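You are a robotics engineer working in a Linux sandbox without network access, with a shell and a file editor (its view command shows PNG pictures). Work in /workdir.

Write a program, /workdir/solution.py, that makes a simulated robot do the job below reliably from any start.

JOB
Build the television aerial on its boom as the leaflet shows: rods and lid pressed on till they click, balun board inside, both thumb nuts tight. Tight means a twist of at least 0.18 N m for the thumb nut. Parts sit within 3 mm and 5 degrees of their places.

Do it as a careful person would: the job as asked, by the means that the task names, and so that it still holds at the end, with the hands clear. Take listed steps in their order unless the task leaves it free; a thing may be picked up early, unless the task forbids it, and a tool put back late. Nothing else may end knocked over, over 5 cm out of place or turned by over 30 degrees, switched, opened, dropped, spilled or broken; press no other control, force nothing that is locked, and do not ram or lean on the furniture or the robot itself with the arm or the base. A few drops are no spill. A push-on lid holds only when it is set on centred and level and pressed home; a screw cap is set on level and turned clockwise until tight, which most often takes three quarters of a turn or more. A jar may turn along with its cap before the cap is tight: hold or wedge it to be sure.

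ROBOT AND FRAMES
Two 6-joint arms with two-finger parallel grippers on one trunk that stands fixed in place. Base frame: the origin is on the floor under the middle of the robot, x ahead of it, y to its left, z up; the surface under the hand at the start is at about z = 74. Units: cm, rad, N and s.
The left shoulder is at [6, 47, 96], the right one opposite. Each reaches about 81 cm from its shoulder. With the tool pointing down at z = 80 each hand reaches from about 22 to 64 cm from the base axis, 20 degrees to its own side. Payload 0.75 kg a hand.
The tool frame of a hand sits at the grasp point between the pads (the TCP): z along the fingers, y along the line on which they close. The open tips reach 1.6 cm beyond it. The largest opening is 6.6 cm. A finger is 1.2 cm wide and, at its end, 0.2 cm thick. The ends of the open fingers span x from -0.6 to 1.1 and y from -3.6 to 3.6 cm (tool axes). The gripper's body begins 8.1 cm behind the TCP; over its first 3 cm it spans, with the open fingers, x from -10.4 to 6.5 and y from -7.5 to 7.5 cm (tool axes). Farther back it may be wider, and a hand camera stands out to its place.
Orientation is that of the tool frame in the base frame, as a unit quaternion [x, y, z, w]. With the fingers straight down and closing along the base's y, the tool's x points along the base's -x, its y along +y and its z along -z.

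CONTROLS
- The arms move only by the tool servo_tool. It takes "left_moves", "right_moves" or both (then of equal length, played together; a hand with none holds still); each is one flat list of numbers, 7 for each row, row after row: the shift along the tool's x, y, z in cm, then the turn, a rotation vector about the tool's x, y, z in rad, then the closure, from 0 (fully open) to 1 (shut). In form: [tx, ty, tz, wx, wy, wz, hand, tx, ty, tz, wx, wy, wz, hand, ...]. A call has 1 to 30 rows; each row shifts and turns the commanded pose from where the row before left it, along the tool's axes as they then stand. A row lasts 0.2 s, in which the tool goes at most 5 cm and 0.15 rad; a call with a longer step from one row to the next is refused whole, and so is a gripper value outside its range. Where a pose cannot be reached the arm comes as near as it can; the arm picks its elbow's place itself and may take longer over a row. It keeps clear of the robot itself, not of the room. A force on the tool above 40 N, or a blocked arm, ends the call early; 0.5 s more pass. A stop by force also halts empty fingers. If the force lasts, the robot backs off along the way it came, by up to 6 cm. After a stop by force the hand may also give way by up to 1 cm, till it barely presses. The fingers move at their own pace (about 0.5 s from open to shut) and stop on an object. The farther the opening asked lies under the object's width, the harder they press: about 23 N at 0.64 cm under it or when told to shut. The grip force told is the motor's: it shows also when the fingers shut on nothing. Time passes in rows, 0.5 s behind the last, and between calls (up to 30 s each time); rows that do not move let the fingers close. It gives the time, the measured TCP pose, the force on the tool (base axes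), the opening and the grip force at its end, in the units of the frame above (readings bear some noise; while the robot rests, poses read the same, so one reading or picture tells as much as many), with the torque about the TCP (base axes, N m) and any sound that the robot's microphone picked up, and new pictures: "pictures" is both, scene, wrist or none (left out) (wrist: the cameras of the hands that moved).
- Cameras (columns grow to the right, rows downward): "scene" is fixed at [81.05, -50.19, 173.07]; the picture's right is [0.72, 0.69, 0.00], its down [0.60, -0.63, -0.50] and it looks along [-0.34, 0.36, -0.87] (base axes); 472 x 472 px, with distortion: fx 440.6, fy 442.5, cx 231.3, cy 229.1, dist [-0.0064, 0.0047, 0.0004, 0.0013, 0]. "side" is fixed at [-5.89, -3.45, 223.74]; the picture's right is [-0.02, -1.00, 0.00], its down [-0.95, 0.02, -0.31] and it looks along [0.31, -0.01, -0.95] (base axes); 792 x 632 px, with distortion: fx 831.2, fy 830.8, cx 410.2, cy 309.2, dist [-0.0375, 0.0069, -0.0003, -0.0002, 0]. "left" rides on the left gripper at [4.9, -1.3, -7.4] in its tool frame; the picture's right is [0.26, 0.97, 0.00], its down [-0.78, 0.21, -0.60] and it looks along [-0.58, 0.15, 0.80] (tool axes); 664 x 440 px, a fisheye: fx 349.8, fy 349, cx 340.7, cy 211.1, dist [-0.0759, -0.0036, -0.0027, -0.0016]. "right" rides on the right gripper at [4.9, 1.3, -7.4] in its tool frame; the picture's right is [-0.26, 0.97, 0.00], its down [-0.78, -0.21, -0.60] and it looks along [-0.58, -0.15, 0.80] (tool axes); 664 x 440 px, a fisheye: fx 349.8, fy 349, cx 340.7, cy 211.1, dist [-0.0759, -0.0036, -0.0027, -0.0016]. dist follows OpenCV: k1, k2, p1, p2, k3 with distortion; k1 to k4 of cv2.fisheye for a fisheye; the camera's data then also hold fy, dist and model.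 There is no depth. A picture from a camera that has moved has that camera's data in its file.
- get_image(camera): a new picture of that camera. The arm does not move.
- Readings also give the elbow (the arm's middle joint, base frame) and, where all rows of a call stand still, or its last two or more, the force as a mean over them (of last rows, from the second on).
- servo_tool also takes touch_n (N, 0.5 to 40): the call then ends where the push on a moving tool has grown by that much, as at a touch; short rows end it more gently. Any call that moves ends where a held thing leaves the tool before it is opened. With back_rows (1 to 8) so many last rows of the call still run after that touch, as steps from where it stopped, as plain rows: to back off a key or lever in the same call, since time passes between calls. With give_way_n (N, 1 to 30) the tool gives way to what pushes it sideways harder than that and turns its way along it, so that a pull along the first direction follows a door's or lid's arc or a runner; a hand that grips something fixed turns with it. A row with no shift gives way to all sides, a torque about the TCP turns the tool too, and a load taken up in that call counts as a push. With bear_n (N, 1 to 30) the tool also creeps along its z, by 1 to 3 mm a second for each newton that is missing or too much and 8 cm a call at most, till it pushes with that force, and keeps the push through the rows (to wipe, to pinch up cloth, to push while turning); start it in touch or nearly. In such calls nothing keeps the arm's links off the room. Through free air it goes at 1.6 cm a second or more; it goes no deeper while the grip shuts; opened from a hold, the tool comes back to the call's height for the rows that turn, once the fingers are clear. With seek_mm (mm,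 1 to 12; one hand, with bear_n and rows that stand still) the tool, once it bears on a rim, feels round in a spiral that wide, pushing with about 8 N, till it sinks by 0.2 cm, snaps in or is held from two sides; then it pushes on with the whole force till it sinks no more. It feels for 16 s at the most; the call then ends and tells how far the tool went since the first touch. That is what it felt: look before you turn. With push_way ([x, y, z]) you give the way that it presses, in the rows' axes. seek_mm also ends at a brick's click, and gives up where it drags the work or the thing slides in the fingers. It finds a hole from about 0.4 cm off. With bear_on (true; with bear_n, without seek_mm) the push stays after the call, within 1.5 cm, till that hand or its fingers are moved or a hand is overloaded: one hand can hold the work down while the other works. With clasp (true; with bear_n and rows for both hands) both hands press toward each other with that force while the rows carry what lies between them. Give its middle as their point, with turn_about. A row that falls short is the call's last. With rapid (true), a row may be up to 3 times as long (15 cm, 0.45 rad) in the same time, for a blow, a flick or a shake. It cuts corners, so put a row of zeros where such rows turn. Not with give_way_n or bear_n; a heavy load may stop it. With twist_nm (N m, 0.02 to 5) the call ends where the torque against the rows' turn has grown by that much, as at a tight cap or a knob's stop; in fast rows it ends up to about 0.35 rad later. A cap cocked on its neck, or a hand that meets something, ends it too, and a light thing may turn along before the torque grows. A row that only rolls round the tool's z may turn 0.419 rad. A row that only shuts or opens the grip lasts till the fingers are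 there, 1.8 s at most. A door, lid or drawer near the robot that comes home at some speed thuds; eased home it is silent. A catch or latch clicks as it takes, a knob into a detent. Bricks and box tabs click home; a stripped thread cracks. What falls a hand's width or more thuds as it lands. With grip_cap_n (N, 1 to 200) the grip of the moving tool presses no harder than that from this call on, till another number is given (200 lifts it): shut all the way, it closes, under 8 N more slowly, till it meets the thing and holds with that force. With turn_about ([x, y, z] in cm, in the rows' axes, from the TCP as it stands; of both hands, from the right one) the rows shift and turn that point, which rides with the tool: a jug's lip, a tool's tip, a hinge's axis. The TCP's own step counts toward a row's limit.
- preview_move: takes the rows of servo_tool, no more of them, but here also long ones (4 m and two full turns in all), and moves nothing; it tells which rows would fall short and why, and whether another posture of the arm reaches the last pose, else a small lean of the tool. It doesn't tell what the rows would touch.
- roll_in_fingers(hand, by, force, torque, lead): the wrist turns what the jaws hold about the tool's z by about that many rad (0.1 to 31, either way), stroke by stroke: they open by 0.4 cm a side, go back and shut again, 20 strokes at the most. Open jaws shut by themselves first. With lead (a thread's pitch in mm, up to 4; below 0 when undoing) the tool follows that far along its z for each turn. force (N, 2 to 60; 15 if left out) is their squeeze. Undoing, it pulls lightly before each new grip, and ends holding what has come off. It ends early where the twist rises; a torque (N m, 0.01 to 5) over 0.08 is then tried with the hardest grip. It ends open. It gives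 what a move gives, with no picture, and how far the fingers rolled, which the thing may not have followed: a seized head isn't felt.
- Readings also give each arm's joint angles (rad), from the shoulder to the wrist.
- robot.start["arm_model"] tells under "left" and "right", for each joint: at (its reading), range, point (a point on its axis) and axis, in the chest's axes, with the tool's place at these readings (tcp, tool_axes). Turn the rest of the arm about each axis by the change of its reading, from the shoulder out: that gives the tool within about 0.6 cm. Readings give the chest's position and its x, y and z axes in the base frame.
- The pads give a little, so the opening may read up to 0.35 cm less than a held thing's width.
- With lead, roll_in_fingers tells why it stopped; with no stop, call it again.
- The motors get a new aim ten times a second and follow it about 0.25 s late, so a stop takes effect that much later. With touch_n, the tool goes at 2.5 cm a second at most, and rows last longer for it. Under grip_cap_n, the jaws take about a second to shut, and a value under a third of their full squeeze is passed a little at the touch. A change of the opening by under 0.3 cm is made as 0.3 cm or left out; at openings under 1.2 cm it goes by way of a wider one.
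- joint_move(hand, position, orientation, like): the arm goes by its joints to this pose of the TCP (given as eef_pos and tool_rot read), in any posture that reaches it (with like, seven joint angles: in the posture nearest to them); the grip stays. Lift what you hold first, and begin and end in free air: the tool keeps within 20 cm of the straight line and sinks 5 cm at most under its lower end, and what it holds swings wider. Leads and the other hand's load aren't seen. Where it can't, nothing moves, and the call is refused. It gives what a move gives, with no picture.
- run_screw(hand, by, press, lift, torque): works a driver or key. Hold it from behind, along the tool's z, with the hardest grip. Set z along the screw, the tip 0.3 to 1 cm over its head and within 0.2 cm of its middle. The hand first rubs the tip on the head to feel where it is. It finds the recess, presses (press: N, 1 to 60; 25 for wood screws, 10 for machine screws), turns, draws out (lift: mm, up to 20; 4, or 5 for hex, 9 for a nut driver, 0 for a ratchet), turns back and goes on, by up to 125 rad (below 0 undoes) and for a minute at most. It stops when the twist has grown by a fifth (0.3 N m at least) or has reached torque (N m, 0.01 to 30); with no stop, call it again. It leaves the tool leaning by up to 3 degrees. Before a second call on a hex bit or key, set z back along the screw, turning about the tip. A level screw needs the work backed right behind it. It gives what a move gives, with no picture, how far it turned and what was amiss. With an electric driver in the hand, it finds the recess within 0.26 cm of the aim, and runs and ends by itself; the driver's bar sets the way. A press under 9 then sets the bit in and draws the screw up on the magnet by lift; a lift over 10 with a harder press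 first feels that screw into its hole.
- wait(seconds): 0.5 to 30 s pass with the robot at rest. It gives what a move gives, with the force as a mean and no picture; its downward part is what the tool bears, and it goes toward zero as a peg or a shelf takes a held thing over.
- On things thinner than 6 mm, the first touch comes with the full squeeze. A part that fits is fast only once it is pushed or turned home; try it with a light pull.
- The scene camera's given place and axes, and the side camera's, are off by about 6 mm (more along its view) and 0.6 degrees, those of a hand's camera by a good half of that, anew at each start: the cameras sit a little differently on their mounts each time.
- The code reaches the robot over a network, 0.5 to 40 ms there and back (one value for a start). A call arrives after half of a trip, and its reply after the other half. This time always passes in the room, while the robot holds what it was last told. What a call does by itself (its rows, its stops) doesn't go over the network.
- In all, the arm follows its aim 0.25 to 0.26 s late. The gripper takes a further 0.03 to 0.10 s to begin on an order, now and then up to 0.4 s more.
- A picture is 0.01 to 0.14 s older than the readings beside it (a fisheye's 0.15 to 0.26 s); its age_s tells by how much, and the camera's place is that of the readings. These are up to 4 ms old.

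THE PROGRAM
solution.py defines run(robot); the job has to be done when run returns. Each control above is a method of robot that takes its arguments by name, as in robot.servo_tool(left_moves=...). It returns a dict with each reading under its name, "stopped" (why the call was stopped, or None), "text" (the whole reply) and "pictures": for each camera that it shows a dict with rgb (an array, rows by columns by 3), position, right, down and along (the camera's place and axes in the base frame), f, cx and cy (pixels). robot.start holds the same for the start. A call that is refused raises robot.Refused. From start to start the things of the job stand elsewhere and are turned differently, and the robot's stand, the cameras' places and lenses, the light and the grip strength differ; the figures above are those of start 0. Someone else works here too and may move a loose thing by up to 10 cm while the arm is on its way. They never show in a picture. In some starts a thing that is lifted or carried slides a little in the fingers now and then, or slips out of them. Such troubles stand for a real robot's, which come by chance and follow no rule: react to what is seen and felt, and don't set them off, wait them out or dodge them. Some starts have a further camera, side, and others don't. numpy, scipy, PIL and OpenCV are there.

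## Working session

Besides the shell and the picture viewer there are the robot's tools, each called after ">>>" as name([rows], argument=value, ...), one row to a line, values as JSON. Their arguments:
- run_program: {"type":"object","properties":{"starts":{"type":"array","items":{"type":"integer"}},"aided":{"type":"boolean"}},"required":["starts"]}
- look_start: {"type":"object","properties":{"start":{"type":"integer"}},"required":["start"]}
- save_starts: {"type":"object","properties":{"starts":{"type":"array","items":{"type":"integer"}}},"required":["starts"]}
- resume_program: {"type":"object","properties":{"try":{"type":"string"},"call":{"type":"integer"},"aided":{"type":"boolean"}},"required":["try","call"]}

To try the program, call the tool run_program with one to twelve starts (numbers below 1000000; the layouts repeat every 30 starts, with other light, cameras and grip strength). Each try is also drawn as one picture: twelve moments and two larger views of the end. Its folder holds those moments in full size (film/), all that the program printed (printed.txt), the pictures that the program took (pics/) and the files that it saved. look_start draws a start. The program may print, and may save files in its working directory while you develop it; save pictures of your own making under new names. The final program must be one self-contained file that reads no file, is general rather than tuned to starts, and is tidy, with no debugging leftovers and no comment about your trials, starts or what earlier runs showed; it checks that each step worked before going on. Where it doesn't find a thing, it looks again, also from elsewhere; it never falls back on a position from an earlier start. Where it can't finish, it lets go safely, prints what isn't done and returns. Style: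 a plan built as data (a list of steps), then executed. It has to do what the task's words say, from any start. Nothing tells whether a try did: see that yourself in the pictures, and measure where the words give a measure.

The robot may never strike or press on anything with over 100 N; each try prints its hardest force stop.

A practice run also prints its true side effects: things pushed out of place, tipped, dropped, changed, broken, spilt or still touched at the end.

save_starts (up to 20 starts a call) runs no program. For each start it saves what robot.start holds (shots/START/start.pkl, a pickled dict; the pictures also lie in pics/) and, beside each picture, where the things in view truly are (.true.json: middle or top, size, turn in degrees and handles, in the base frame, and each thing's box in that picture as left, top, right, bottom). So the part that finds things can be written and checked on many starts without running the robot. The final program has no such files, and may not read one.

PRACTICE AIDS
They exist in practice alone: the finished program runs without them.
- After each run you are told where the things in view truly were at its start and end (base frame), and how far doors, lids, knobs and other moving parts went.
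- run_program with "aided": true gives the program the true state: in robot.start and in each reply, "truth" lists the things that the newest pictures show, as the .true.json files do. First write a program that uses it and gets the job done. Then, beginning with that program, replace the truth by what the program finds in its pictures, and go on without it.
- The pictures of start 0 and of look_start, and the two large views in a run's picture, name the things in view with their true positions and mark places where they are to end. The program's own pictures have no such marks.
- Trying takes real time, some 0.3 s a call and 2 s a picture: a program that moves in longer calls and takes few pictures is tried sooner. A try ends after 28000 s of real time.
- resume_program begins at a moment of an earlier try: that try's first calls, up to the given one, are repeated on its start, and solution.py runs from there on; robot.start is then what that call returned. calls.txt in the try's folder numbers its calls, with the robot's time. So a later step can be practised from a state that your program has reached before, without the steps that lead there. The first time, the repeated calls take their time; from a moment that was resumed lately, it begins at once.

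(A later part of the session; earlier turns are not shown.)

```bash
cd /workdir && sed -n 1,240p src/j_work.py
```

```text
# ------------------------------------------------------------------- the work

Step = namedtuple('Step', 'what kind seats fasten')
TIGHT, NUT_MOST_TURN, NUT_GRIP_HEIGHT, NUT_OPENING = 0.18, 56, 3.9, 3.3
PATIENCE = 26


class Builder:
    """Carries out the steps of a plan: looks, plans the carries, does the first one, and looks again."""

    def __init__(self, robot, plan):
        self.robot, self.plan = robot, plan
        self.arms = [Arm(robot, side) for side in ('left', 'right')]
        self.wanted = {kind: sum(len(step.seats) for step in plan if step.kind is kind) for kind in KINDS}
        self.bench, self.active, self.shunned = None, None, []
        self.held, self.hold, self.taken_at = None, None, None

    # Moving

    def park_pose(self, arm):
        return shifted(DOWN, [30, -arm.sign * 47, 105])

    def travel(self, arm, T, opening=None, space=None, first=()):
        """Takes the tool to T by a free route, which may begin with given postures; the other arm keeps away."""
        if self.active not in (None, arm):
            self.park()
        self.active = arm
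        space, end = space or self.bench.space(self.held), arm.joints_for(T)
        load = self.held and (self.held.kind.shape, self.hold)
        width = round(float(arm.width if opening is None else max(opening, 0)), 1)
        if np.isnan(end).any():
            raise Setback('out of reach')
        route = space.route(arm, first[-1] if len(first) else arm.q, end, width, load)
        if route is None:
            raise Setback('no free way')
        if not len(first):
            arm.regain_step()
        if opening is not None:
            arm.closure = 1 - opening / OPENING
        if not arm.follow(list(first) + route, functools.partial(space.speeds, arm, width, load)):
            raise Setback('stopped on the way')

    def park(self):
        if self.active:
            self.travel(self.active, self.park_pose(self.active))
            self.active = None

    # Finding the parts

    def survey(self):
        """Finds the board, learns each arm's errors from pictures of it, and finds the parts in the same pictures."""
        self.bench, views = Bench(self.robot.start['pictures']['scene']), []
        for arm in self.arms[::-1]:
            self.travel(arm, self.park_pose(arm), OPENING, self.bench.sky)
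            self.active = None
        for camera in ('scene', 'side'):
            if self.bench.certainty < 1 and camera in self.robot.start['pictures']:
                other = Bench(self.robot.get_image(camera=camera)['pictures'][camera])
                self.bench = max(self.bench, other, key=lambda bench: bench.certainty)
        for arm in self.arms:
            own = []
            for aside, ahead, heading, distance in SURVEY:
                T = self.bench.vantage(arm, carry(self.bench.board, [arm.sign * aside, ahead, 0]), heading, distance)
                if T is not None:
                    self.travel(arm, T, OPENING, self.bench.sky)
                    own.append(self.bench.picture(arm))
            self.bench.calibrate(arm, own)
            views += own
            self.travel(arm, self.park_pose(arm), OPENING, self.bench.sky)
            self.active = None
        self.seek_missing(views, self.bench.take_stock(views, self.missing()))

    def missing(self):
        short = {kind: n - sum(p.kind is kind for p in self.bench.parts) for kind, n in self.wanted.items()}
        return {kind: n for kind, n in short.items() if n > 0}

    def seek_missing(self, views, hints, most=16):
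        """Looks for parts that are unaccounted for: at the hinted places first, then wherever least has been seen."""
        bench = self.bench
        spots = np.array([(x, y, 0) for x in np.arange(-52, 53, 2) for y in np.arange(-21, 26, 2)], float)
        for shape, T in bench.fixtures:
            spots = spots[shape.depths(carry(inv(T) @ bench.board, spots + 0.5 * Z)).min(1) > 0.5]
        nearness = np.exp(-(norm(spots[:, None] - spots) / 8) ** 2)
        worth = 0.1 + 0.3 ** bench.sightings(views, spots)
        for _ in range(most):
            if not self.missing():
                return
            for rank, hint in enumerate(hints):
                worth += 10 / (1 + rank) * np.exp(-(norm(carry(bench.board, spots) - hint) / 7) ** 2)
            spot = spots[(nearness @ worth).argmax()]
            target, fresh = carry(bench.board, spot), []
            arm = min(self.arms, key=lambda a: norm(a.shoulder - target))
            for heading in (-20, 100):
                T = bench.vantage(arm, target, heading, 29)
                if T is not None:
                    self.travel(arm, T, OPENING, bench.sky if bench.sky.clearance(hand_solid(OPENING), arm.tool) > 1 else None)
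                    fresh.append(bench.look(arm))
            worth *= 0.3 ** bench.sightings(fresh, spots) * np.where(norm(spots - spot) < 6, 0.3, 1)
            hints = []
            if fresh:
                bench.take_stock(fresh, self.missing(), np.clip(spot[:2] + [[-20], [20]], *WORK_AREA))

    def clear_doubts(self):
        doubted = [p for p in self.bench.parts if p.doubted]
        self.bench.parts = [p for p in self.bench.parts if not p.doubted]
        self.seek_missing([], [p.T[:3, 3] for p in doubted])

    # Taking and setting down

    def pick(self, part, hop):
        arm, grasp, bench = hop.arm, hop.grasp, self.bench
        space, around, planned = bench.space(), bench.space(part), swung(part.T, grasp) @ grasp.T
        back = planned @ pose(-4.5 * Z)
        if not space.free(arm, arm.joints_for(back[None]), 0.6, grasp.opening):
            back = back @ pose(2 * Z)
        self.shunned.append((arm, planned))
        self.travel(arm, back, grasp.opening)
        if not bench.place_exactly(part, bench.look(arm)):
            self.shunned.pop()
            raise Setback(f'the {part.kind.name} is not where it lay')
        T = swung(part.T, grasp) @ grasp.T
        far, turned = gap(planned, T)
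        if far > 1.5 or turned > 12 * DEG or not around.free(arm, arm.joints_for(T[None]), 0.05, grasp.opening):
            raise Setback(f'the {part.kind.name} lies differently')
        short = T @ pose(-2.0 * Z)
        if arm.line(short, 2) and arm.settle(short, 0.15, 2) and arm.line(T) and arm.settle(T, tries=4):
            if grasp.skew:
                arm.set_opening(0, grip_cap_n=6)
            arm.set_opening(0, grip_cap_n=200)
            if abs(arm.width - grasp.width + 0.1) < 0.35:
                self.held, self.taken_at = part, T
                self.hold = inv(grasp.T @ exp6(log6(inv(T) @ arm.tool) * [1, 0, 1, 0, 1, 0]))
                self.shunned.pop()
                return
        self.let_go(arm, grasp.opening)
        raise Setback(f'missed the {part.kind.name}')

    def carry_over(self, arm, target, offset):
        """Lifts the held part and brings it near the target; looks at how it is held and where the hand truly is."""
        part, space = self.held, self.bench.space(self.held)
        shifts = space.lift(arm, arm.tool, round(float(arm.width), 1), (part.kind.shape, self.hold))
        lift = arm.joints_for(shifted(arm.tool, np.outer([1, 2], Z) if shifts is None else shifts))
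        self.travel(arm, shifted(target @ inv(self.hold), offset), first=lift[~np.isnan(lift[:, 0])] if arm.in_step else ())
        return self.check_hold(arm)

    def check_hold(self, arm):
        """Looks at the held part; False where it seems to be there but cannot be made out."""
        part = self.held
        if arm.width < 0.3:
            raise Setback(f'the {part.kind.name} has slipped out')
        view = self.bench.picture(arm)
        find = self.bench.find_hold(arm, view, part.kind, self.hold)
        self.hold = find.T if find else self.hold
        part.T = arm.tool @ self.hold
        self.bench.look(arm, view, part)
        return bool(find)

    def let_go(self, arm, opening):
        """Opens the fingers and draws them back."""
        arm.set_opening(opening)
        self.held = None
        arm.line(arm.tool @ pose(-2.5 * Z), 1.5)

    def aim(self, arm, target, opening):
        """The tool's pose that puts the held part, as it is held now, at the target."""
        T = target @ inv(self.hold)
        if not self.bench.space(self.held).free(arm, arm.joints_for(T[None]), 0, opening):
            raise Setback(f'the {self.held.kind.name} has slid too far in the fingers')
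        return T

    def set_down(self, part, hop):
        arm, space = hop.arm, self.bench.space(part)
        way = space.way_out(arm, hop.target @ hop.grasp.T, hop.grasp.width, (part.kind.shape, self.hold))
        offset = 2 * (Z if way is None else way)
        self.carry_over(arm, hop.target, offset)
        T = self.aim(arm, hop.target, hop.grasp.opening)
        if gap(arm.tool, shifted(T, offset))[1] > 4 * DEG:
            arm.line(shifted(T, offset))
        if not (arm.line(raised(T, 0.05)) and arm.settle(T, 0.15, 2)):
            raise Setback(f'could not set the {part.kind.name} down')
        part.T = shifted(hop.target, ((arm.tool @ self.hold)[:3, 3] - hop.target[:3, 3]) * [1, 1, 0])
        part.vetted = False
        self.let_go(arm, hop.grasp.opening)

    def move(self, part, hop):
        self.pick(part, hop)
        self.set_down(part, hop)

    def empty_hand(self, plainly):
        """After a setback: sets down what the hand holds, if need be back where it was taken, or notes that it is lost."""
        arm, part = self.active, self.held
        if arm.width > 0.3 and not plainly:
            self.check_hold(arm)
            width, space = round(float(arm.width) + 0.1, 1), self.bench.space(part)
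            source = End(part.T, None, (arm, Grasp(inv(self.hold), width, min(width + 1.2, OPENING), 0, None)))
            goals = [End(T, space) for step in self.plan if step.kind is part.kind for T in self.open_seats(step)]
            chain = plan_hops(self.arms, part.kind, [source], goals, space) or plan_harder(self.arms, part.kind, [source], [], space)
            if chain:
                return self.set_down(part, chain.hops[0])
        if arm.width > 0.3:
            self.travel(arm, raised(self.taken_at, 3))
            sunk = BOARD_TOP - carry(self.taken_at @ self.hold, part.kind.shape.corners)[:, 2].min()
            arm.line(raised(self.taken_at, np.clip(sunk, 0.2, 1.5)), 0.8)
        part.T, part.doubted = arm.tool @ self.hold, True
        self.let_go(arm, min(max(arm.width, 2) + 1.2, OPENING))

    # Fitting

    def height(self, arm, seat):
        return (arm.tool @ self.hold)[2, 3] - seat[2, 3]

    def pass_gate(self, arm, T, seat, gate):
        """Lines the held part up just above where it may catch, and lets it down past there, feeling round if it does."""
        above, below = raised(T, gate + 0.3), raised(T, gate - 0.55)

        def through():
            return self.height(arm, seat) < gate - 0.3

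        for radius in (0.15, 0.25):
            if through() or not (arm.line(above) and arm.settle(above, 0.09, 3, self.hold[:3, 3], 0.3)):
                break
            print('above', mm(log6(inv(seat) @ arm.tool @ self.hold)))
            arm.line(below, 0.4, slack=0.13)
            print('below', mm(log6(inv(seat) @ arm.tool @ self.hold)), arm.force)
            if not through():
                circle = carry(turn(Z, np.arange(9) * np.pi / 4), radius * X)
                arm.follow(arm.joints_for(shifted(below, np.vstack([circle, 0 * X]))), 0.8 * radius)
                print('felt', mm(log6(inv(seat) @ arm.tool @ self.hold)), arm.force)
        return through()

    def lower(self, arm, seat, gates):
        """Lets the held part down past these heights over its seat; where it catches, looks again and tries anew."""
        for attempt in range(3):
            if attempt and not self.check_hold(arm):
                break
            T = self.aim(arm, seat, round(float(arm.width) + 0.6, 1))
            if all(self.pass_gate(arm, T, seat, gate) for gate in gates):
                return T
```

```bash
cd /workdir && sed -n 241,470p src/j_work.py; cat src/k_run.py; cat dev/main.py dev/rests.py
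```

```text
            self.back_off(arm, seat)
        raise Setback(f'the {self.held.kind.name} does not go on')

    def back_off(self, arm, seat):
        arm.line(raised(arm.tool, self.held.kind.gates[0] + 1 - self.height(arm, seat)), 0.8)

    def lean_on(self, arm, seat, force):
        arm.press(raised(seat @ inv(self.hold), self.height(arm, seat) - 0.1), force, self.hold[:3, 3])
        print('press', force, mm(log6(inv(seat) @ arm.tool @ self.hold)), arm.reply[arm.side + '_mean force'])

    def press_till_click(self, arm, seat, forces):
        for force in forces:
            if not arm.clicked:
                self.lean_on(arm, seat, force)
        arm.press(arm.tool, 0, self.hold[:3, 3])
        return arm.clicked

    def take_higher(self, arm):
        """Takes a part that rests on its seat anew, so that the fingertips cannot bear on the seat."""
        T, resting = raised(arm.tool, 0.3), arm.tool @ self.hold
        arm.set_opening(arm.width + 0.7)
        if arm.line(T):
            arm.settle(T)
        arm.set_opening(0)
        self.hold = inv(arm.tool) @ resting

    def press_on(self, arm, seat):
        """Presses the part on till it clicks."""
        arm.clicked = False
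        T = self.lower(arm, seat, self.held.kind.gates)
        if self.height(arm, seat) > 0.3:
            arm.line(raised(T, 0.1), 0.5)
        if not self.press_till_click(arm, seat, (6, 14, 20)) and self.height(arm, seat) < 0.25:
            self.take_higher(arm)
        if not (arm.clicked or self.press_till_click(arm, seat, (14, 23, 32))):
            self.back_off(arm, seat)
            raise Setback(f'the {self.held.kind.name} does not click')

    def rest_on(self, arm, seat):
        """Lets the part down till its seat bears it."""
        T = self.lower(arm, seat, self.held.kind.gates)
        arm.line(raised(T, 0.05), 0.5)
        self.lean_on(arm, seat, 2)
        if self.height(arm, seat) > 0.3:
            self.back_off(arm, seat)
            raise Setback(f'the {self.held.kind.name} does not go home')

    def screw_on(self, arm, seat):
        """Starts the nut on its stud, and turns it down stroke by stroke till it is tight."""
        grip = frame(carry(seat, NUT_GRIP_HEIGHT * Z), (seat @ inv(self.hold))[:3, 1], -Z)
        back, forth = self.bench.space(self.held).sweep(arm, grip, NUT_OPENING)
        print('sweep', back, forth)
        turns = [seat @ turn(Z, -a) for a in (np.clip(forth - 1.2, back, 0), min(forth, 1.2))]
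        self.lower(arm, turns[0], NUT.gates)
        for S in turns:
            self.lean_on(arm, S, 2)
        begin, idle = grip @ turn(Z, back), [0.08]
        for _ in range(3):
            if not self.spin_down(arm, begin, forth - back, idle):
                break
            if self.tighten(arm, begin, forth - back, np.median(idle)):
                return
        self.back_off(arm, seat)
        raise Setback('the thumb nut does not get tight')

    @staticmethod
    def regrip(arm, begin, within):
        """Lets go of the nut, rolls back to where a stroke begins, and takes it anew."""
        arm.set_opening(NUT_OPENING)
        arm.regain_step()
        arm.roll(arm.sign * (arm.joints_for(begin)[5] - arm.command[5]))
        arm.settle(begin, within, 3, upright=0.4)
        arm.set_opening(0)

    def spin_down(self, arm, begin, stroke, idle):
        """Turns the nut till it meets its seat, and notes the twist that the joint reads while it runs free."""
        for turned in np.arange(0, NUT_MOST_TURN, max(stroke, 0.5)):
            self.regrip(arm, begin, 0.15 if turned else 0.1)
            if not arm.roll(stroke, 0.4 if turned + stroke < 27 else 0.2, twist_nm=0.1):
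                print('stroke stop', turned, arm.twist, np.round(idle, 2), arm.reply['stopped'])
                return True
            idle.append(arm.twist)
        return False

    def tighten(self, arm, begin, stroke, idle):
        """Turns on in small steps till the twist is well over the mark, or the fingers slip with enough of it."""
        self.regrip(arm, begin, 0.1)
        twists = []
        for _ in range(min(16, int(stroke / 0.05))):
            arm.roll(0.05)
            twists.append(arm.twist - idle)
            if sum(twists[-2:]) / 2 > TIGHT + 0.11:
                break
        print('twists', idle, np.round(twists, 2), arm.width)
        return sum(twists[-3:]) / 3 > TIGHT + 0.03

    def fit_on(self, part, hop, fasten):
        """Takes the part, fastens it on its seat, and checks that it has stayed there."""
        arm, seat, name = hop.arm, hop.target, part.kind.name
        self.pick(part, hop)
        self.shunned.append((arm, seat @ hop.grasp.T))
        if not self.carry_over(arm, seat, (part.kind.gates[0] + 1) * Z):
            raise Setback(f'cannot make out how the {name} is held')
        fasten(self, arm, seat)
        part.T = seat
        self.let_go(arm, min(hop.grasp.width + 0.8, OPENING))
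        find = self.bench.find_on_seat(part, self.bench.look(arm, held=part), seat)
        print('FITTED', mm(log6(inv(seat) @ find.T)), find[1:])
        if find.fill < 0.3:
            part.doubted = True
            raise Setback(f'the {name} has not stayed in its place')
        far, turned = gap(seat @ pose(part.kind.shape.centre), find.T @ pose(part.kind.shape.centre))
        if fasten is Builder.rest_on and convincing(find) and (far > 0.35 or turned > 5 * DEG):
            part.T = find.T
            raise Setback(f'the {name} sits askew')
        part.fitted = True
        self.shunned.pop()

    # Steps

    def seats(self, step):
        return [self.bench.board @ pose(seat) for seat in step.seats]

    def open_seats(self, step):
        return [T for T in self.seats(step)
                if not any(p.fitted and p.kind is step.kind and gap(p.T, T)[0] < 1 for p in self.bench.parts)]

    def early_hop(self, part):
        """A carry that the part needs now, because the aerial would stand in the way by the time of its turn; or None."""
        bench, kind = self.bench, part.kind
        last = max(k for k, step in enumerate(self.plan) if step.kind is kind)
        built = [(step.kind.shape, T) for step in self.plan[:last] for T in self.seats(step)]
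        seats = self.open_seats(self.plan[last])
        goals = [End(T, Space(bench.board, bench.fixtures + built)) for T in seats]
        built += [(kind.shape, T) for T in self.seats(self.plan[last]) if len(seats) > 1]
        gone = [p for p in bench.loose() if p.kind not in [step.kind for step in self.plan[last + 1:]]]
        then = bench.space(part, *gone, more=built)
        late = plan_hops(self.arms, kind, [End(part.T, then)], goals, then)
        if late and late.cost < 11.5 * len(late.hops) + 3:
            return None
        early = plan_harder(self.arms, kind, [End(part.T, bench.space(part))], goals, bench.space(part, more=built), self.shunned)
        return early.hops[0] if early and len(early.hops) > 1 and (not late or early.cost < late.cost - 3) else None

    def look_ahead(self):
        """Moves the loose parts that would get out of reach to where they can be had later."""
        def distance(part):
            return abs(carry(inv(self.bench.board), part.T[:3, 3])[1])

        for part in sorted(self.bench.loose(), key=distance, reverse=True):
            if not part.vetted:
                hop = self.early_hop(part)
                if hop:
                    self.move(part, hop)
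                part.vetted = True

    def best_chain(self, step, *ignored):
        bench, loose = self.bench, self.bench.loose(step.kind)
        space = bench.space(*ignored, *loose if len(loose) == 1 else ())
        return loose and (plan_hops if ignored else plan_harder)(
            self.arms, step.kind, [End(p.T, bench.space(p, *ignored)) for p in loose],
            [End(T, space) for T in self.open_seats(step)], space, self.shunned)

    def make_room(self, step):
        """Moves aside a part that keeps the hands from the step's parts, their seats or a place in between."""
        bench = self.bench
        spots = np.array([T[:3, 3] for T in [p.T for p in bench.loose(step.kind)] + self.open_seats(step)])
        others = [p for p in bench.loose() if p.kind is not step.kind]
        for part in sorted(others, key=lambda p: norm(carry(p.T, p.kind.shape.cloud)[:, None] - spots).min()):
            chain = self.best_chain(step, part)
            if chain:
                needed = [thing for hop in chain.hops for T in (hop.source, hop.target)
                          for thing in ((step.kind.shape, T), (hand_solid(hop.grasp.opening), T @ hop.grasp.T))]
                source = End(part.T, bench.space(part))
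                aside = plan_harder(self.arms, part.kind, [source], [], bench.space(more=needed), self.shunned)
                if aside:
                    self.move(part, aside.hops[0])
                    part.vetted = True
                    return
        for part in bench.loose(step.kind):
            part.doubted = True
        raise Setback(f'no way to bring a {step.kind.name} to its place')

    def advance(self, step):
        """Does the first carry of the best chain that brings one more of the step's parts to its seat."""
        chain = self.best_chain(step)
        if not chain:
            return self.make_room(step)
        part, hop = self.bench.loose(step.kind)[chain.first], chain.hops[0]
        if len(chain.hops) > 1:
            self.move(part, hop)
            part.vetted = True
        else:
            self.fit_on(part, hop, step.fasten)

    def complete(self, step):
        """Works at a step till all its seats are filled, or till too many carries and setbacks have come without a gain."""
        effort, stuck = Counter(), 0
        while (left := len(self.open_seats(step))) and effort[left] < PATIENCE:
            effort[left] += 1
            try:
                if self.held:
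                    stuck += 1
                    self.empty_hand(plainly=stuck > 2)
                stuck = 0
                self.clear_doubts()
                self.look_ahead()
                self.advance(step)
            except Setback as setback:
                print(f'{step.what}: {setback}')
                effort[left] += 1
        return not left

    def withdraw(self):
        """Lets go of whatever is held, and takes the hands clear."""
        for last_resort in (False, True):
            try:
                if self.held and last_resort:
                    self.active.line(raised(self.active.tool, BOARD_TOP + 3 - self.active.tool[2, 3]), 0.5, touch_n=10)
                    self.let_go(self.active, OPENING)
                elif self.held:
                    self.empty_hand(plainly=True)
                return self.park()
            except Setback as setback:
                print(f'withdrawing: {setback}')
        self.active.line(raised(self.active.tool, 12))


PLAN = [
    Step('press on the four short rods', SHORT_ROD, [(x, 0, 7.4) for x in HOLES[:4]], Builder.press_on),
    Step('press on the four long rods', LONG_ROD, [(x, 0, 7.4) for x in HOLES[4:]], Builder.press_on),
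    Step('set the dipole on its stud', DIPOLE, [(12.5, 0, 7.5)], Builder.rest_on),
    Step("tighten the dipole's thumb nut", NUT, [(STUDS[0], 0, 9.3)], Builder.screw_on),
    Step('lay the balun board in', BALUN, [(12.5, 0, 9.25)], Builder.rest_on),
    Step('press on the lid', LID, [(12.5, 0, 9.6)], Builder.press_on),
    Step('set the reflector on its stud', REFLECTOR, [(21.4, 0, 3.4)], Builder.rest_on),
    Step("tighten the reflector's thumb nut", NUT, [(STUDS[1], 0, 9.3)], Builder.screw_on),
]


def run(robot):
    builder = Builder(robot, PLAN)
    builder.survey()
    for number, step in enumerate(PLAN):
        if not builder.complete(step):
            print('Not done:', '; '.join(left.what for left in PLAN[number:]))
            break
    builder.withdraw()
_run = run
def run(robot): harness(robot, _run)
# rests.py RUN... : is the right resting side found, from far and from close?
__name__='x'; exec(open('/workdir/dev/replay.py').read())
def rest_of(kind,T): return int(np.argmin([min(angle(T[2,:3]*s,r[2,:3]) for s in ([1,1,1],[-1,-1,1])[:min(kind.folds,2)]) for r in kind.rests]))
for run in sys.argv[1:]:
    far=[]
    for i,N,v,arm,bench,said in cases(run):
        key='part' if 'part' in N else 'far' if 'far' in N else None
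        if not key or (run=='024_start51' and 72<i<243): continue
        kind=KIND[N[key][0]]; part=min(bench.loose(kind),key=lambda p:gap(p.T,N[key][1])[0]); known=bench.things(part); T0=N[key][1]; r0=rest_of(kind,T0); t=time.time()
        if key=='part': T0=max((refine(kind,T,[v],bench.board,known,jolt=np.zeros(6)) for T in(T0,part.T)),key=evidence).T
        if key=='far':
            far.append(v)
            if len(far)==2:
                at=carry(inv(bench.board),T0[:3,3])[:2]; sure,un=Scan(far,bench.board,at+[[-12],[12]]).parts(kind,1,known); far=[]
                _print(run,i,kind.name,r0,'FAR',[(rest_of(kind,f.T),'%.1f %.0f'%(10*gap(T0,kind.twin(f.T,T0))[0],gap(T0,kind.twin(f.T,T0))[1]/DEG),np.round(f[1:],2).tolist()) for f in sure],'%.1f s'%(time.time()-t),flush=True)
        else:
            out=[]
            for r in range(len(kind.rests)):
                A=kind.attitudes(kind.rests[r],5); P=bench.board@shifted(A,carry(inv(bench.board)@T0,kind.shape.middle)*[1,1,0]); ax=np.argmax(kind.shape.high-kind.shape.low)
                part.T=T0 if r==r0 else P[np.abs(P[:,:3,ax]@T0[:3,ax]).argmax()]; ok=bench.place_exactly(part,v); d=gap(T0,kind.twin(part.T,T0)); f=refine(kind,part.T,[v],bench.board,known)
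                out.append('%s%d %.0f/%.0f %.2f'%('' if ok else 'X',rest_of(kind,part.T),10*d[0],d[1]/DEG,f.support))
            _print(run,i,kind.name,r0,'close',out,'%.1f s'%(time.time()-t),flush=True)
```

```bash
cd /workdir && cat dev/replay.py dev/harness.py dev/lib.py dev/sub.py dev/flip.py dev/sum.sh; cat dev/bex.py
```

```text
# replay.py [hold|exact] RUN... : redo logged in-hand and lying fits with the present code
exec(open('/workdir/dev/lib.py').read())
def notes(e):
    N = {}
    for n in e['notes']: N.update(n)
    return N
def cases(run):
    L = loadlog(run); last = {}; board = None
    for i, e in enumerate(L):
        N = notes(e); P = e['r'].get('pictures') or {}
        if 'camera' in N: last[N['view']] = N
        if not ('hold0' in N or 'part' in N or 'far' in N): continue
        s = list(P)[0]; v = View(P[s]); v.opening = e['r'][s + '_width']
        class R: start = L[0]['r']
        arm = Arm(R, s); arm.take(e['r']); v.q = arm.q; arm.error[SEAT] = log6(inv(arm.mount) @ last[s]['seat'])
        bench = make_bench(last[s]['board'], last[s].get('leaflet')); bench.parts = [Part(KIND[k], T) for k, T in last[s]['things']]
        v.camera = N['camera'] if 'camera' in N else v.camera
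        if 'hold0' not in N: Bench.mask_fingers(arm, v)
        v.discount(bench.board); arm.camera_at = lambda q, c=v.camera: c
        yield i, N, v, arm, bench, ' '.join(n['say'] for n in e['notes'] if 'say' in n)
if __name__ == '__main__':
    ims = []
    for run in sys.argv[2:]:
        n = 0; t = time.time()
        for i, N, v, arm, bench, said in cases(run):
            if 'hold0' in N and sys.argv[1] == 'hold':
                kind = KIND[N['hold'][0]]; f = bench.find_hold(arm, v, kind, N['hold0']); n += 1
                d = None if f is None else log6(inv(pose(FINGERTIP)) @ f.T @ inv(N['hold'][1]) @ pose(FINGERTIP))
                if f is None or 'None' in said or norm(d[:3]) > .05 or norm(d[3:]) > 1.2 * DEG or merit(f) < 1.4:
                    print(run, i, kind.name, 'None' if f is None else mm(d) + ' sup %.2f fill %.2f' % (f.support, f.fill), '| was', said[-50:])
                    im = overlay(v, [(kind.shape, N['hold0'] if f is None else f.T)], 1, camera=arm.seat, col=(255, 0, 255))[:330, 100:580].copy(); cv2.putText(im, '%s %d' % (run, i), (5, 20), 0, .5, (255, 255, 255), 2); ims.append(im)
            if 'part' in N and sys.argv[1] == 'exact':
                kind = KIND[N['part'][0]]; part = min(bench.loose(kind), key=lambda p: gap(p.T, N['part'][1])[0]); ok = bench.place_exactly(part, v); n += 1
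                d = log6(inv(N['part'][1]) @ part.T); f = refine(kind, part.T, [v], bench.board, bench.things(part))
                if not ok or 'False' in said or norm(d[:3]) > .1 or norm(d[3:]) > 2 * DEG and kind is not NUT or merit(f) < 1.35:
                    print(run, i, kind.name, ok, mm(d), 'sup %.2f fill %.2f' % (f.support, f.fill), '| was', said[-70:])
                    im = overlay(v, [(kind.shape, part.T)], 1, col=(0, 255, 255))[:330, 100:580].copy(); cv2.putText(im, '%s %d' % (run, i), (5, 20), 0, .5, (255, 255, 255), 2); ims.append(im)
        print(run, n, 'cases %.0f s' % (time.time() - t))
    if ims: mont(ims[:16], '/workdir/pics/m.png', 4)


# ---- development harness
import pickle, time, io, os, traceback
np.set_printoptions(suppress=True, linewidth=200, precision=2)
class Rec:
    """robot proxy that logs every call"""
    def __init__(s, robot):
        s._r = robot; s.start = robot.start; s.Refused = robot.Refused; s.log = [dict(call='start', args={}, r=robot.start, notes=[])]; s.offset = 0; s.states = {}; s.limit = 2600
    def __getattr__(s, name):
        f = getattr(s._r, name)
        def g(**kw):
            if s.log[-1]['r'].get('t', 0) > s.limit: raise SystemExit('time cap')
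            t = time.time(); r = f(**kw); s.log.append(dict(call=name, args=kw, r=r, notes=[], real=time.time() - t)); return r
        return g
    @property
    def n(s): return s.offset + len(s.log) - 1
    def note(s, **kw): s.log[-1]['notes'].append(kw)
    def say(s, *a): s.note(say=' '.join(str(x) for x in a))
    def save(s):
        L = []
        for e in s.log:
            r = dict(e['r']); 
            if r.get('pictures'): r['pictures'] = {k: dict(p, rgb=cv2.imencode('.png', p['rgb'])[1]) for k, p in r['pictures'].items()}
            L.append(dict(e, r=r))
        pickle.dump(L, open('log.pkl', 'wb')); pickle.dump(s.states, open('states.pkl', 'wb'))
        with open('trace.txt', 'w') as f:
            for i, e in enumerate(s.log):
                r = e['r']
                if r.get('stopped'): f.write('%d %.0f STOP %s\n' % (i + s.offset, r.get('t', 0), r['stopped']))
                for k in r:
                    if 'sound' in k or 'hear' in k: f.write('%d %.0f SOUND %s %s\n' % (i + s.offset, r.get('t', 0), k, r[k]))
                for n in e['notes']:
                    if 'say' in n: f.write('%d %.0f %s\n' % (i + s.offset, r.get('t', 0), n['say']))
REC = None
KIND = {k.name: k for k in KINDS}
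def snapshot(b):
    return pickle.loads(pickle.dumps(dict(arms=[{k: v for k, v in a.__dict__.items() if k not in ('robot', 'reply')} for a in b.arms], board=b.bench.board, leaflet=b.bench.fixtures[1][1],
        parts=[dict(p.__dict__, kind=p.kind.name) for p in b.bench.parts], active=b.active and b.arms.index(b.active),
        held=b.held and b.bench.parts.index(b.held), hold=b.hold, taken_at=b.taken_at)))
def make_bench(board, leaflet=None):
    b = Bench.__new__(Bench); leaflet = board @ pose([0, 22, -.8]) if leaflet is None else leaflet
    b.board, b.parts, b.certainty, b.fixtures, b.sky = board, [], 1, [(BOOM, board), (LEAFLET, leaflet)], Space(raised(board, 12.5), [(LEAFLET, raised(leaflet, 8))])
    return b
def restore(robot, s):
    b = Builder.__new__(Builder); b.robot, b.plan, b.shunned = robot, PLAN, []
    b.wanted = {kind: sum(len(step.seats) for step in PLAN if step.kind is kind) for kind in KINDS}
    b.arms = []
    for d in s['arms']:
        a = Arm.__new__(Arm); a.__dict__.update(pickle.loads(pickle.dumps(d))); a.robot, a.reply = robot, getattr(robot, 'start', None); b.arms.append(a)
    b.bench = make_bench(s['board'], s.get('leaflet'))
    for d in s['parts']:
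        p = Part(KIND[d['kind']], d['T']); p.__dict__.update(dict(d, kind=p.kind)); b.bench.parts.append(p)
    b.active = None if s['active'] is None else b.arms[s['active']]
    b.held = None if s['held'] is None else b.bench.parts[s['held']]; b.hold = s['hold']; b.taken_at = s.get('taken_at')
    return b
def hook(cls, name, before=None, after=None):
    static = isinstance(cls.__dict__[name], staticmethod); f = getattr(cls, name)
    def g(*a, **kw):
        c = before(*a, **kw) if before and REC else None
        r = f(*a, **kw)
        if after and REC: after(r, c, *a, **kw)
        return r
    setattr(cls, name, staticmethod(g) if static else g)
def mm(d): return '[%s|%s]' % (' '.join('%.1f' % (10 * x) for x in d[:3]), ' '.join('%.1f' % (x / DEG) for x in d[3:]))
def lean(T): return int(angle(T[:3, 2], -Z) / DEG)
def keep(b, **kw): REC.states[REC.n] = dict(snapshot(b), **kw)
def _pick(b, part, hop): REC.say('PICK', part.kind.name, hop.arm.side, 'at', part.T[:2, 3].round(), 'lean', lean(part.T @ hop.grasp.T), lean(hop.target @ hop.grasp.T), 'w', hop.grasp.width, 'to', hop.target[:3, 3].round())
def _reg(r, c, bench, arm, view, others=(), seed=0):
    if others: REC.note(view=arm.side, camera=view.camera, things=[(p.kind.name, p.T) for p in bench.parts], board=bench.board, leaflet=bench.fixtures[1][1], seat=arm.seat, q=view.q); d = log6(inv(c) @ view.camera); (norm(d[:3]) > .3 or norm(d[3:]) > .6 * DEG) and REC.say('  reg', int(r), mm(d))
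def _exact(r, c, bench, part, view):
    f = refine(part.kind, part.T, [view], bench.board, bench.things(part)); REC.note(part=(part.kind.name, part.T)); REC.say('  exact', r, mm(log6(inv(c) @ part.T)), 'sup %.2f fill %.2f n %d' % (f.support, f.fill, f.edges))
def _hold(r, c, bench, arm, view, kind, hold):
    REC.note(hold=(kind.name, hold if r is None else r.T), hold0=hold); REC.say('  hold', None if r is None else mm(log6(inv(pose(FINGERTIP)) @ r.T @ inv(hold) @ pose(FINGERTIP))) + ' sup %.2f fill %.2f n %d' % (r.support, r.fill, r.edges), 'w', arm.width)
def _settle(r, c, arm, T, *a, **k): REC.note(settle=(REC.n - c, log6(inv(T) @ arm.tool)))
hook(Builder, 'pick', _pick); hook(Builder, 'advance', lambda b, step: keep(b, at='advance'))
hook(Builder, 'check_hold', lambda b, arm: keep(b, at='hold'))
hook(Bench, 'register', lambda bench, arm, view, *a, **k: arm.camera_at(view.q), _reg)
hook(Bench, 'place_exactly', lambda bench, part, view: part.T, _exact); hook(Bench, 'find_hold', None, _hold)
hook(Arm, 'settle', lambda *a, **k: REC.n, _settle)
hook(Bench, 'take_stock', None, lambda r, c, bench, *a, **k: REC.say('stock', len(bench.parts)))
hook(Bench, 'calibrate', None, lambda r, c, bench, arm, views: REC.say('calibrated', arm.side, int(r), len(views), arm.error[:3], arm.error[ZEROS] / DEG))
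_print = print
def print(*a):
    REC.say(*a) if REC else _print(*a)
def harness(robot, main, resume=None):
    global REC
    REC = Rec(robot)
    try:
        if resume:
            REC.offset = resume[1]; main(restore(REC, pickle.load(open('/workdir/runs/%s/states.pkl' % resume[0], 'rb'))[resume[1]]))
        else: main(REC)
    except BaseException: REC.say(traceback.format_exc()); _print(traceback.format_exc()[-600:])
    finally: REC.save()
import sys,glob,json; sys.path.append('/workdir')
for _f in sorted(glob.glob(__import__('os').environ.get('SRC','/workdir/src')+'/*.py'))+['/workdir/dev/harness.py']: exec(compile(open(_f).read(),_f,'exec'))
from mont import mont
def loadlog(run):
    L=pickle.load(open((glob.glob('/workdir/runs/%s/log.pkl'%run) or glob.glob('/workdir/runs/%s*/log.pkl'%run))[0],'rb'))
    for e in L:
        for p in (e['r'].get('pictures') or {}).values():
            if p['rgb'].ndim<3: p['rgb']=cv2.imdecode(p['rgb'],1)
    return L
def loadstart(k): return pickle.load(open('/workdir/shots/%d/start.pkl'%k,'rb'))
def truth(k):
    T={}
    for c in('scene','side','left','right'):
        for t in json.load(open('/workdir/shots/%d/pics/000_%s.true.json'%(k%30,c)))['things']: T[json.dumps({a:b for a,b in t.items() if 'box' not in a},sort_keys=True)]=t
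    return list(T.values())
def big(rgb,s=2,g=0.75): return cv2.resize((255*(rgb[:,:,::-1]/255.)**g).astype(np.uint8),None,fx=s,fy=s,interpolation=cv2.INTER_CUBIC)
def dots(im,uv,s,col=(0,255,0),r=6):
    for u in (np.asarray(uv)+0.5)*s-0.5:
        if np.abs(u).max()<5000: cv2.circle(im,(int(round(u[0]*8)),int(round(u[1]*8))),r,col,-1,cv2.LINE_AA,3)
    return im
def commands(L):
    """per entry: side, q before, q after, command before, command after, rows"""
    K={s:Kinematics(L[0]['r'],s) for s in('left','right')}; C={s:K[s].read_pose(L[0]['r']) for s in K}; Q={s:K[s].inverse(C[s]) for s in K}; out=[]
    for i,e in enumerate(L):
        for s in K:
            c0=K[s].inverse(C[s]); n=0
            if e['call']=='joint_move' and e['args']['hand']==s: C[s]=pose(e['args']['position'],Rotation.from_quat(e['args']['orientation']).as_matrix()); n=-1
            elif s+'_moves' in e['args']:
                for r in np.reshape(e['args'][s+'_moves'],(-1,7)): C[s]=C[s]@exp6(r[:6]); n+=1
            if n:
                q=K[s].inverse(K[s].read_pose(e['r'])); out.append(dict(i=i,side=s,q0=Q[s],q=q,c0=c0,c=K[s].inverse(C[s]),n=n,F=e['r'][s+'_ft_force'],M=e['r'][s+'_wrist_torque'],K=K[s])); Q[s]=q
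    return out
def logviews(L):
    out=[]
    for p,e in zip(L,L[1:]):
        for n in e['notes']:
            if 'view' in n:
                s=n['view']; v=View(e['r']['pictures'][s]); v.side=s; v.width=p['r'][s+'_width']; v.reply=p['r']; v.wild=n.get('wild'); out.append(v)
    return out
def overlay(v,things,s=1.0,g=0.7,col=(0,255,0),im=None,camera=None):
    if im is None: im=big(v.rgb,s,g)
    cam=Belief(v.camera if camera is None else camera); S=[Sight(v,cam,sh,Belief(T)) for sh,T in things]
    for x in S: dots(im,edge_points(x,S)[3],s,col)
    return im
def shown(e,s=1.0,g=0.75,crop=None,things=True):
    """overlay of what the program believed in a logged picture"""
    N={}
    for n in e['notes']: N.update(n)
    side=N.get('view') or list(e['r']['pictures'])[0]; v=View(e['r']['pictures'][side]); im=big(v.rgb,s,g)
    if 'camera' in N and things:
        th=[(BOARD,N['board']),(BOOM,N['board'])]+[(KIND[k].shape,T) for k,T in N['things'] if not('hold' in N and norm(T[:3,3]-N['camera'][:3,3])<14 and k==N['hold'][0] and T[2,3]>76.3)]
        overlay(v,th,s,im=im,camera=N['camera'])
        if 'part' in N: overlay(v,[(KIND[N['part'][0]].shape,N['part'][1])],s,col=(0,255,255),im=im,camera=N['camera'])
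        if 'hold' in N: overlay(v,[(KIND[N['hold'][0]].shape,N['hold'][1])],s,col=(255,0,255),im=im,camera=N['seat'])
    if crop: im=im[int(crop[1]*s):int(crop[3]*s),int(crop[0]*s):int(crop[2]*s)]
    return im
def sub(f,*pairs):
    f='/workdir/'+(f if '/' in f else 'src/'+f); s=open(f).read()
    for a,b in zip(pairs[::2],pairs[1::2]):
        assert a in s,(f,a); s=s.replace(a,b)
    open(f,'w').write(s)
def between(f,a,b,new):
    f='/workdir/'+(f if '/' in f else 'src/'+f); s=open(f).read(); i=s.index(a); j=s.index(b,i) if b else len(s)
    open(f,'w').write(s[:i]+new+s[j:])

def edit(p,*pairs):
    p=__import__('glob').glob('/workdir/src/%s_*.py'%p)[0] if len(p)==1 else p
    s=open(p).read()
    for a,b in pairs:
        if isinstance(a,tuple):
            i=s.index(a[0]); j=s.index(a[1],i) if a[1] else len(s); s=s[:i]+b+s[j:]
        else:
            assert s.count(a)==1,(p,a,s.count(a)); s=s.replace(a,b)
    open(p,'w').write(s)
# practice: put parts into odd rests with the planner, take pictures, and bring them back
_pe = Bench.place_exactly
def keep_rest(bench, part, view):
    f = refine(part.kind, part.T, [view], bench.board, bench.things(part)); f = refine(part.kind, f.T, [view], bench.board, bench.things(part))
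    print('  kept', f[1:]); REC.note(part=(part.kind.name, f.T))
    if convincing(f): part.T = part.kind.twin(f.T, part.T)
    return True
def bring(b, part, r):
    kind = part.kind; rest = kind.rests[r]
    for _ in range(7):
        if angle(part.T[2, :3] , rest[2, :3]) < .4 or kind.folds == 2 and angle(part.T[2, :3] * [-1, -1, 1], rest[2, :3]) < .4: return
        sp = b.bench.space(part); P, c = sp.open_places(kind, b.arms, part.T[None, :3, 3], 12); m = angle(P[:, 2, :3], rest[2, :3]) < .1; P, c = P[m], c[m]
        P = P[np.argsort(c + np.random.default_rng(0).random(len(c)))[:60]]
        G = kind.grasps; kind.grasps = [g._replace(lean=60) for g in G]
        ch = plan_harder(b.arms, kind, [End(part.T, sp)], [End(T, sp) for T in P], sp); kind.grasps = G
        if not ch: print('no chain'); return
        try: b.move(part, ch.hops[0])
        except Setback as e:
            print('setback', e)
            if b.held: b.empty_hand(False)
def views(b, part):
    arm = min(b.arms, key=lambda a: norm(a.shoulder - part.T[:3, 3]))
    for h in (-20, 100):
        b.travel(arm, b.bench.vantage(arm, part.T[:3, 3], h, 29), OPENING); b.bench.look(arm); REC.note(far=(part.kind.name, part.T)); print('  far view', part.kind.name)
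def main(robot):
    Bench.place_exactly = keep_rest
    b = Builder(robot, PLAN); b.survey()
    for kind, seq in ((LID, (2, 1, 3, 0)), (DIPOLE, (1, 0)), (REFLECTOR, (1, 0, 2, 0))):
        part = b.bench.loose(kind)[0]
        for r in seq:
            print('BRING', kind.name, r); bring(b, part, r); views(b, part)
    b.park()
def run(robot): harness(robot, main)
for d in /workdir/runs/$1*; do echo "== $(basename $d) picks $(grep -c PICK $d/trace.txt) felt $(grep -c felt $d/trace.txt) press $(grep -c 'press [0-9]' $d/trace.txt)"; grep -v "PICK\|  hold \[\|  exact True\|  reg\|above \[\|below \[\|felt \[\|press [0-9]\|FITTED\|SOUND heard snap\|calibrated\|sweep\|STOP.*twist\|stroke stop" $d/trace.txt | cut -c1-160 | awk '!/stock/ || NR>1' | head -${2:-14}; done
# bex.py N RUN... : close-look benchmark with perturbed priors
__name__='x'; exec(open('/workdir/dev/replay.py').read())
import copy
def err(kind,A,B):
    c=kind.shape.centre; tw=B@turn(Z,np.arange(0,360,1 if kind.folds>2 else 360/kind.folds)*DEG); return norm(carry(A,c)-carry(B,c)),gap(A,tw)[1].min()
REF=pickle.load(open('/tmp/ref.pkl','rb')) if os.path.exists('/tmp/ref.pkl') else {}
n=bad=0; t=0
for run in sys.argv[2:]:
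    for i,N,v,arm,bench,said in cases(run):
        if 'part' not in N: continue
        kind=KIND[N['part'][0]]; part=min(bench.loose(kind),key=lambda p:gap(p.T,N['part'][1])[0]); known=bench.things(part); rnd=np.random.default_rng(i); C=pose(kind.shape.centre)
        if (run,i) not in REF:
            f=max((refine(kind,T,[v],bench.board,known) for T in(part.T,N['part'][1])),key=merit)
            if merit(f)<1.6: f=max([f]+[refine(kind,part.T@C@exp6(rnd.normal(size=6)*[.25,.25,.25,.07,.12,.07])@inv(C),[v],bench.board,known,False) for _ in range(40)],key=merit)
            REF[run,i]=tuple(f); pickle.dump(REF,open('/tmp/ref.pkl','wb'))
        ref=Find(*REF[run,i]); out=[]; rnd=np.random.default_rng(i)
        if not convincing(ref): _print(run,i,kind.name,'no reference',np.round(ref[1:],2)); continue
        off=(np.abs(carry(inv(bench.board)@ref.T,kind.shape.corners)[:,:2])>BOARD_SIZE/2).any()
        for k in range(int(sys.argv[1])*(3 if off else 1)):
            P=pose(carry(ref.T,kind.shape.centre)); T=P@exp6(rnd.normal(size=6)*([.3,.3,.2,.12,.12,.07] if off else [.3,.3,.05,.01,.01,.07]))@inv(P)@ref.T
            part.T,part.seen_close=T,False; t0=time.time(); ok=bench.place_exactly(part,v); t+=time.time()-t0; e=err(kind,part.T,ref.T); n+=1
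            if not ok or e[0]>.2 or e[1]>6*DEG: bad+=1; out.append('%s %.1f %.0f'%(ok,10*e[0],e[1]/DEG))
        if out: _print(run,i,kind.name,'off' if off else '',np.round(ref[1:],2),out,flush=True)
_print('bad',bad,'of',n,'time %.2f'%(t/n))
```

```bash
cd /workdir && export OMP_NUM_THREADS=1 && (timeout 550 python dev/rests.py 024_start51 > /tmp/r51.txt 2>&1 & timeout 550 python dev/rests.py 024_start52 > /tmp/r52.txt 2>&1; wait); cat /tmp/r51.txt /tmp/r52.txt
```

```text
024_start51 36 lid 0 close ['0 0/0 0.98', '1 26/179 0.37', '3 38/128 0.35', '3 38/128 0.35'] 2.5 s
024_start51 48 lid 0 close ['0 0/0 1.00', '0 0/0 1.00', '0 0/0 1.00', '0 0/0 1.00'] 1.1 s
024_start51 63 lid 2 FAR [(2, '0.6 1', [0.96, 154.55, 0.87])] 0.6 s
024_start51 66 lid 2 close ['2 0/0 0.93', '2 0/0 0.93', '2 0/0 0.93', '2 0/0 0.93'] 1.2 s
024_start51 245 dipole 0 close ['0 0/0 0.84', '1 34/178 0.57', '2 29/91 0.36'] 3.0 s
024_start51 258 dipole 2 close ['2 37/171 0.47', '1 4/78 0.37', '2 0/0 0.82'] 4.1 s
024_start51 273 dipole 1 FAR [(1, '1.7 2', [0.62, 363.29, 0.83])] 1.5 s
024_start51 278 dipole 1 close ['0 34/180 0.54', '1 0/0 0.83', 'X2 22/180 0.25'] 4.1 s
024_start51 294 dipole 2 close ['2 0/0 0.90', '2 0/0 0.90', '2 0/0 0.90'] 1.5 s
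024_start51 307 dipole 0 FAR [(0, '0.8 1', [0.47, 593.69, 0.72])] 1.7 s
024_start51 312 reflector 0 close ['0 0/0 0.63', '0 0/0 0.63', '0 0/0 0.63', '0 0/0 0.63'] 5.4 s
024_start51 326 reflector 1 FAR [(1, '98.6 180', [0.68, 399.66, 0.77])] 0.8 s
024_start51 330 reflector 1 close ['0 64/108 0.39', '1 3/1 0.65', '2 85/148 0.45', '3 108/134 0.31'] 7.7 s
024_start51 344 reflector 0 FAR [] 0.6 s
024_start51 348 reflector 0 close ['0 0/0 0.58', '0 0/0 0.58', '0 0/0 0.58', '0 0/0 0.58'] 2.2 s
024_start51 350 reflector 0 close ['X0 0/0 0.36', 'X1 54/91 0.11', 'X2 54/68 0.16', '3 73/169 0.32'] 5.8 s
024_start51 364 reflector 2 FAR [] 1.2 s
024_start51 368 reflector 2 close ['X0 41/53 0.06', 'X1 94/150 0.08', 'X2 0/0 0.18', 'X3 69/78 0.06'] 6.7 s
024_start51 381 reflector 0 FAR [] 0.9 s
024_start52 41 lid 0 close ['0 0/0 1.00', '1 26/177 0.26', '3 26/105 0.66', '3 26/105 0.81'] 2.0 s
024_start52 53 lid 2 FAR [(2, '27.5 179', [0.97, 158.39, 0.89])] 0.8 s
024_start52 55 lid 2 close ['2 0/0 0.98', '2 0/0 0.98', '2 0/0 0.98', '2 0/0 0.98'] 1.4 s
024_start52 70 lid 1 FAR [(0, '23.2 179', [0.96, 122.92, 0.96])] 0.9 s
024_start52 72 lid 1 close ['0 26/180 0.97', '1 0/0 0.96', '2 26/84 0.43', '3 17/124 0.55'] 2.3 s
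024_start52 86 lid 1 close ['0 26/180 0.68', '1 0/0 0.74', '1 5/88 0.85', '1 5/88 0.84'] 1.5 s
024_start52 101 lid 3 FAR [(3, '26.2 180', [0.84, 137.13, 0.87])] 0.6 s
024_start52 103 lid 3 close ['3 0/0 1.00', '3 0/0 1.00', '3 0/0 1.00', '3 0/0 1.00'] 1.1 s
024_start52 119 lid 0 FAR [(0, '1.3 0', [0.99, 122.92, 0.9])] 1.0 s
024_start52 121 dipole 0 close ['0 0/0 0.91', '1 34/180 0.27', '0 0/180 0.80'] 2.9 s
024_start52 133 dipole 0 close ['0 0/0 0.79', '1 37/179 0.22', '0 15/170 0.43'] 4.3 s
024_start52 145 dipole 2 close ['X0 25/180 0.20', 'X1 22/180 0.30', '2 0/0 0.43'] 5.0 s
024_start52 164 dipole 1 FAR [(1, '1.8 1', [0.87, 515.17, 0.9])] 1.6 s
024_start52 166 dipole 1 close ['X0 30/180 0.24', '1 0/0 0.60', 'X2 9/90 0.16'] 5.2 s
024_start52 176 dipole 2 close ['2 34/180 0.52', '2 34/180 0.52', '2 0/0 0.85'] 2.1 s
024_start52 188 dipole 0 FAR [(0, '1.6 1', [0.86, 609.62, 0.91])] 1.5 s
024_start52 191 reflector 0 close ['0 0/0 0.70', '0 0/0 0.70', '0 0/0 0.70', '0 0/0 0.70'] 4.0 s
024_start52 207 reflector 1 FAR [(1, '97.8 180', [0.59, 840.93, 0.85])] 1.4 s
024_start52 209 reflector 1 close ['X0 51/180 0.20', '1 0/0 0.68', '2 16/180 0.32', 'X3 66/180 0.18'] 7.1 s
024_start52 224 reflector 0 FAR [(0, '1.7 1', [0.78, 592.47, 0.95])] 1.2 s
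024_start52 226 reflector 0 close ['0 0/0 0.37', '0 0/0 0.41', '0 0/0 0.41', '0 0/0 0.41'] 1.8 s
024_start52 242 reflector 2 FAR [(1, '113.1 175', [0.61, 748.18, 0.82])] 1.4 s
024_start52 244 reflector 2 close ['2 13/4 0.75', '2 13/4 0.75', '2 13/4 0.75', '2 13/4 0.75'] 1.8 s
024_start52 259 reflector 0 FAR [(0, '3.2 0', [0.79, 551.68, 0.99])] 1.0 s
```

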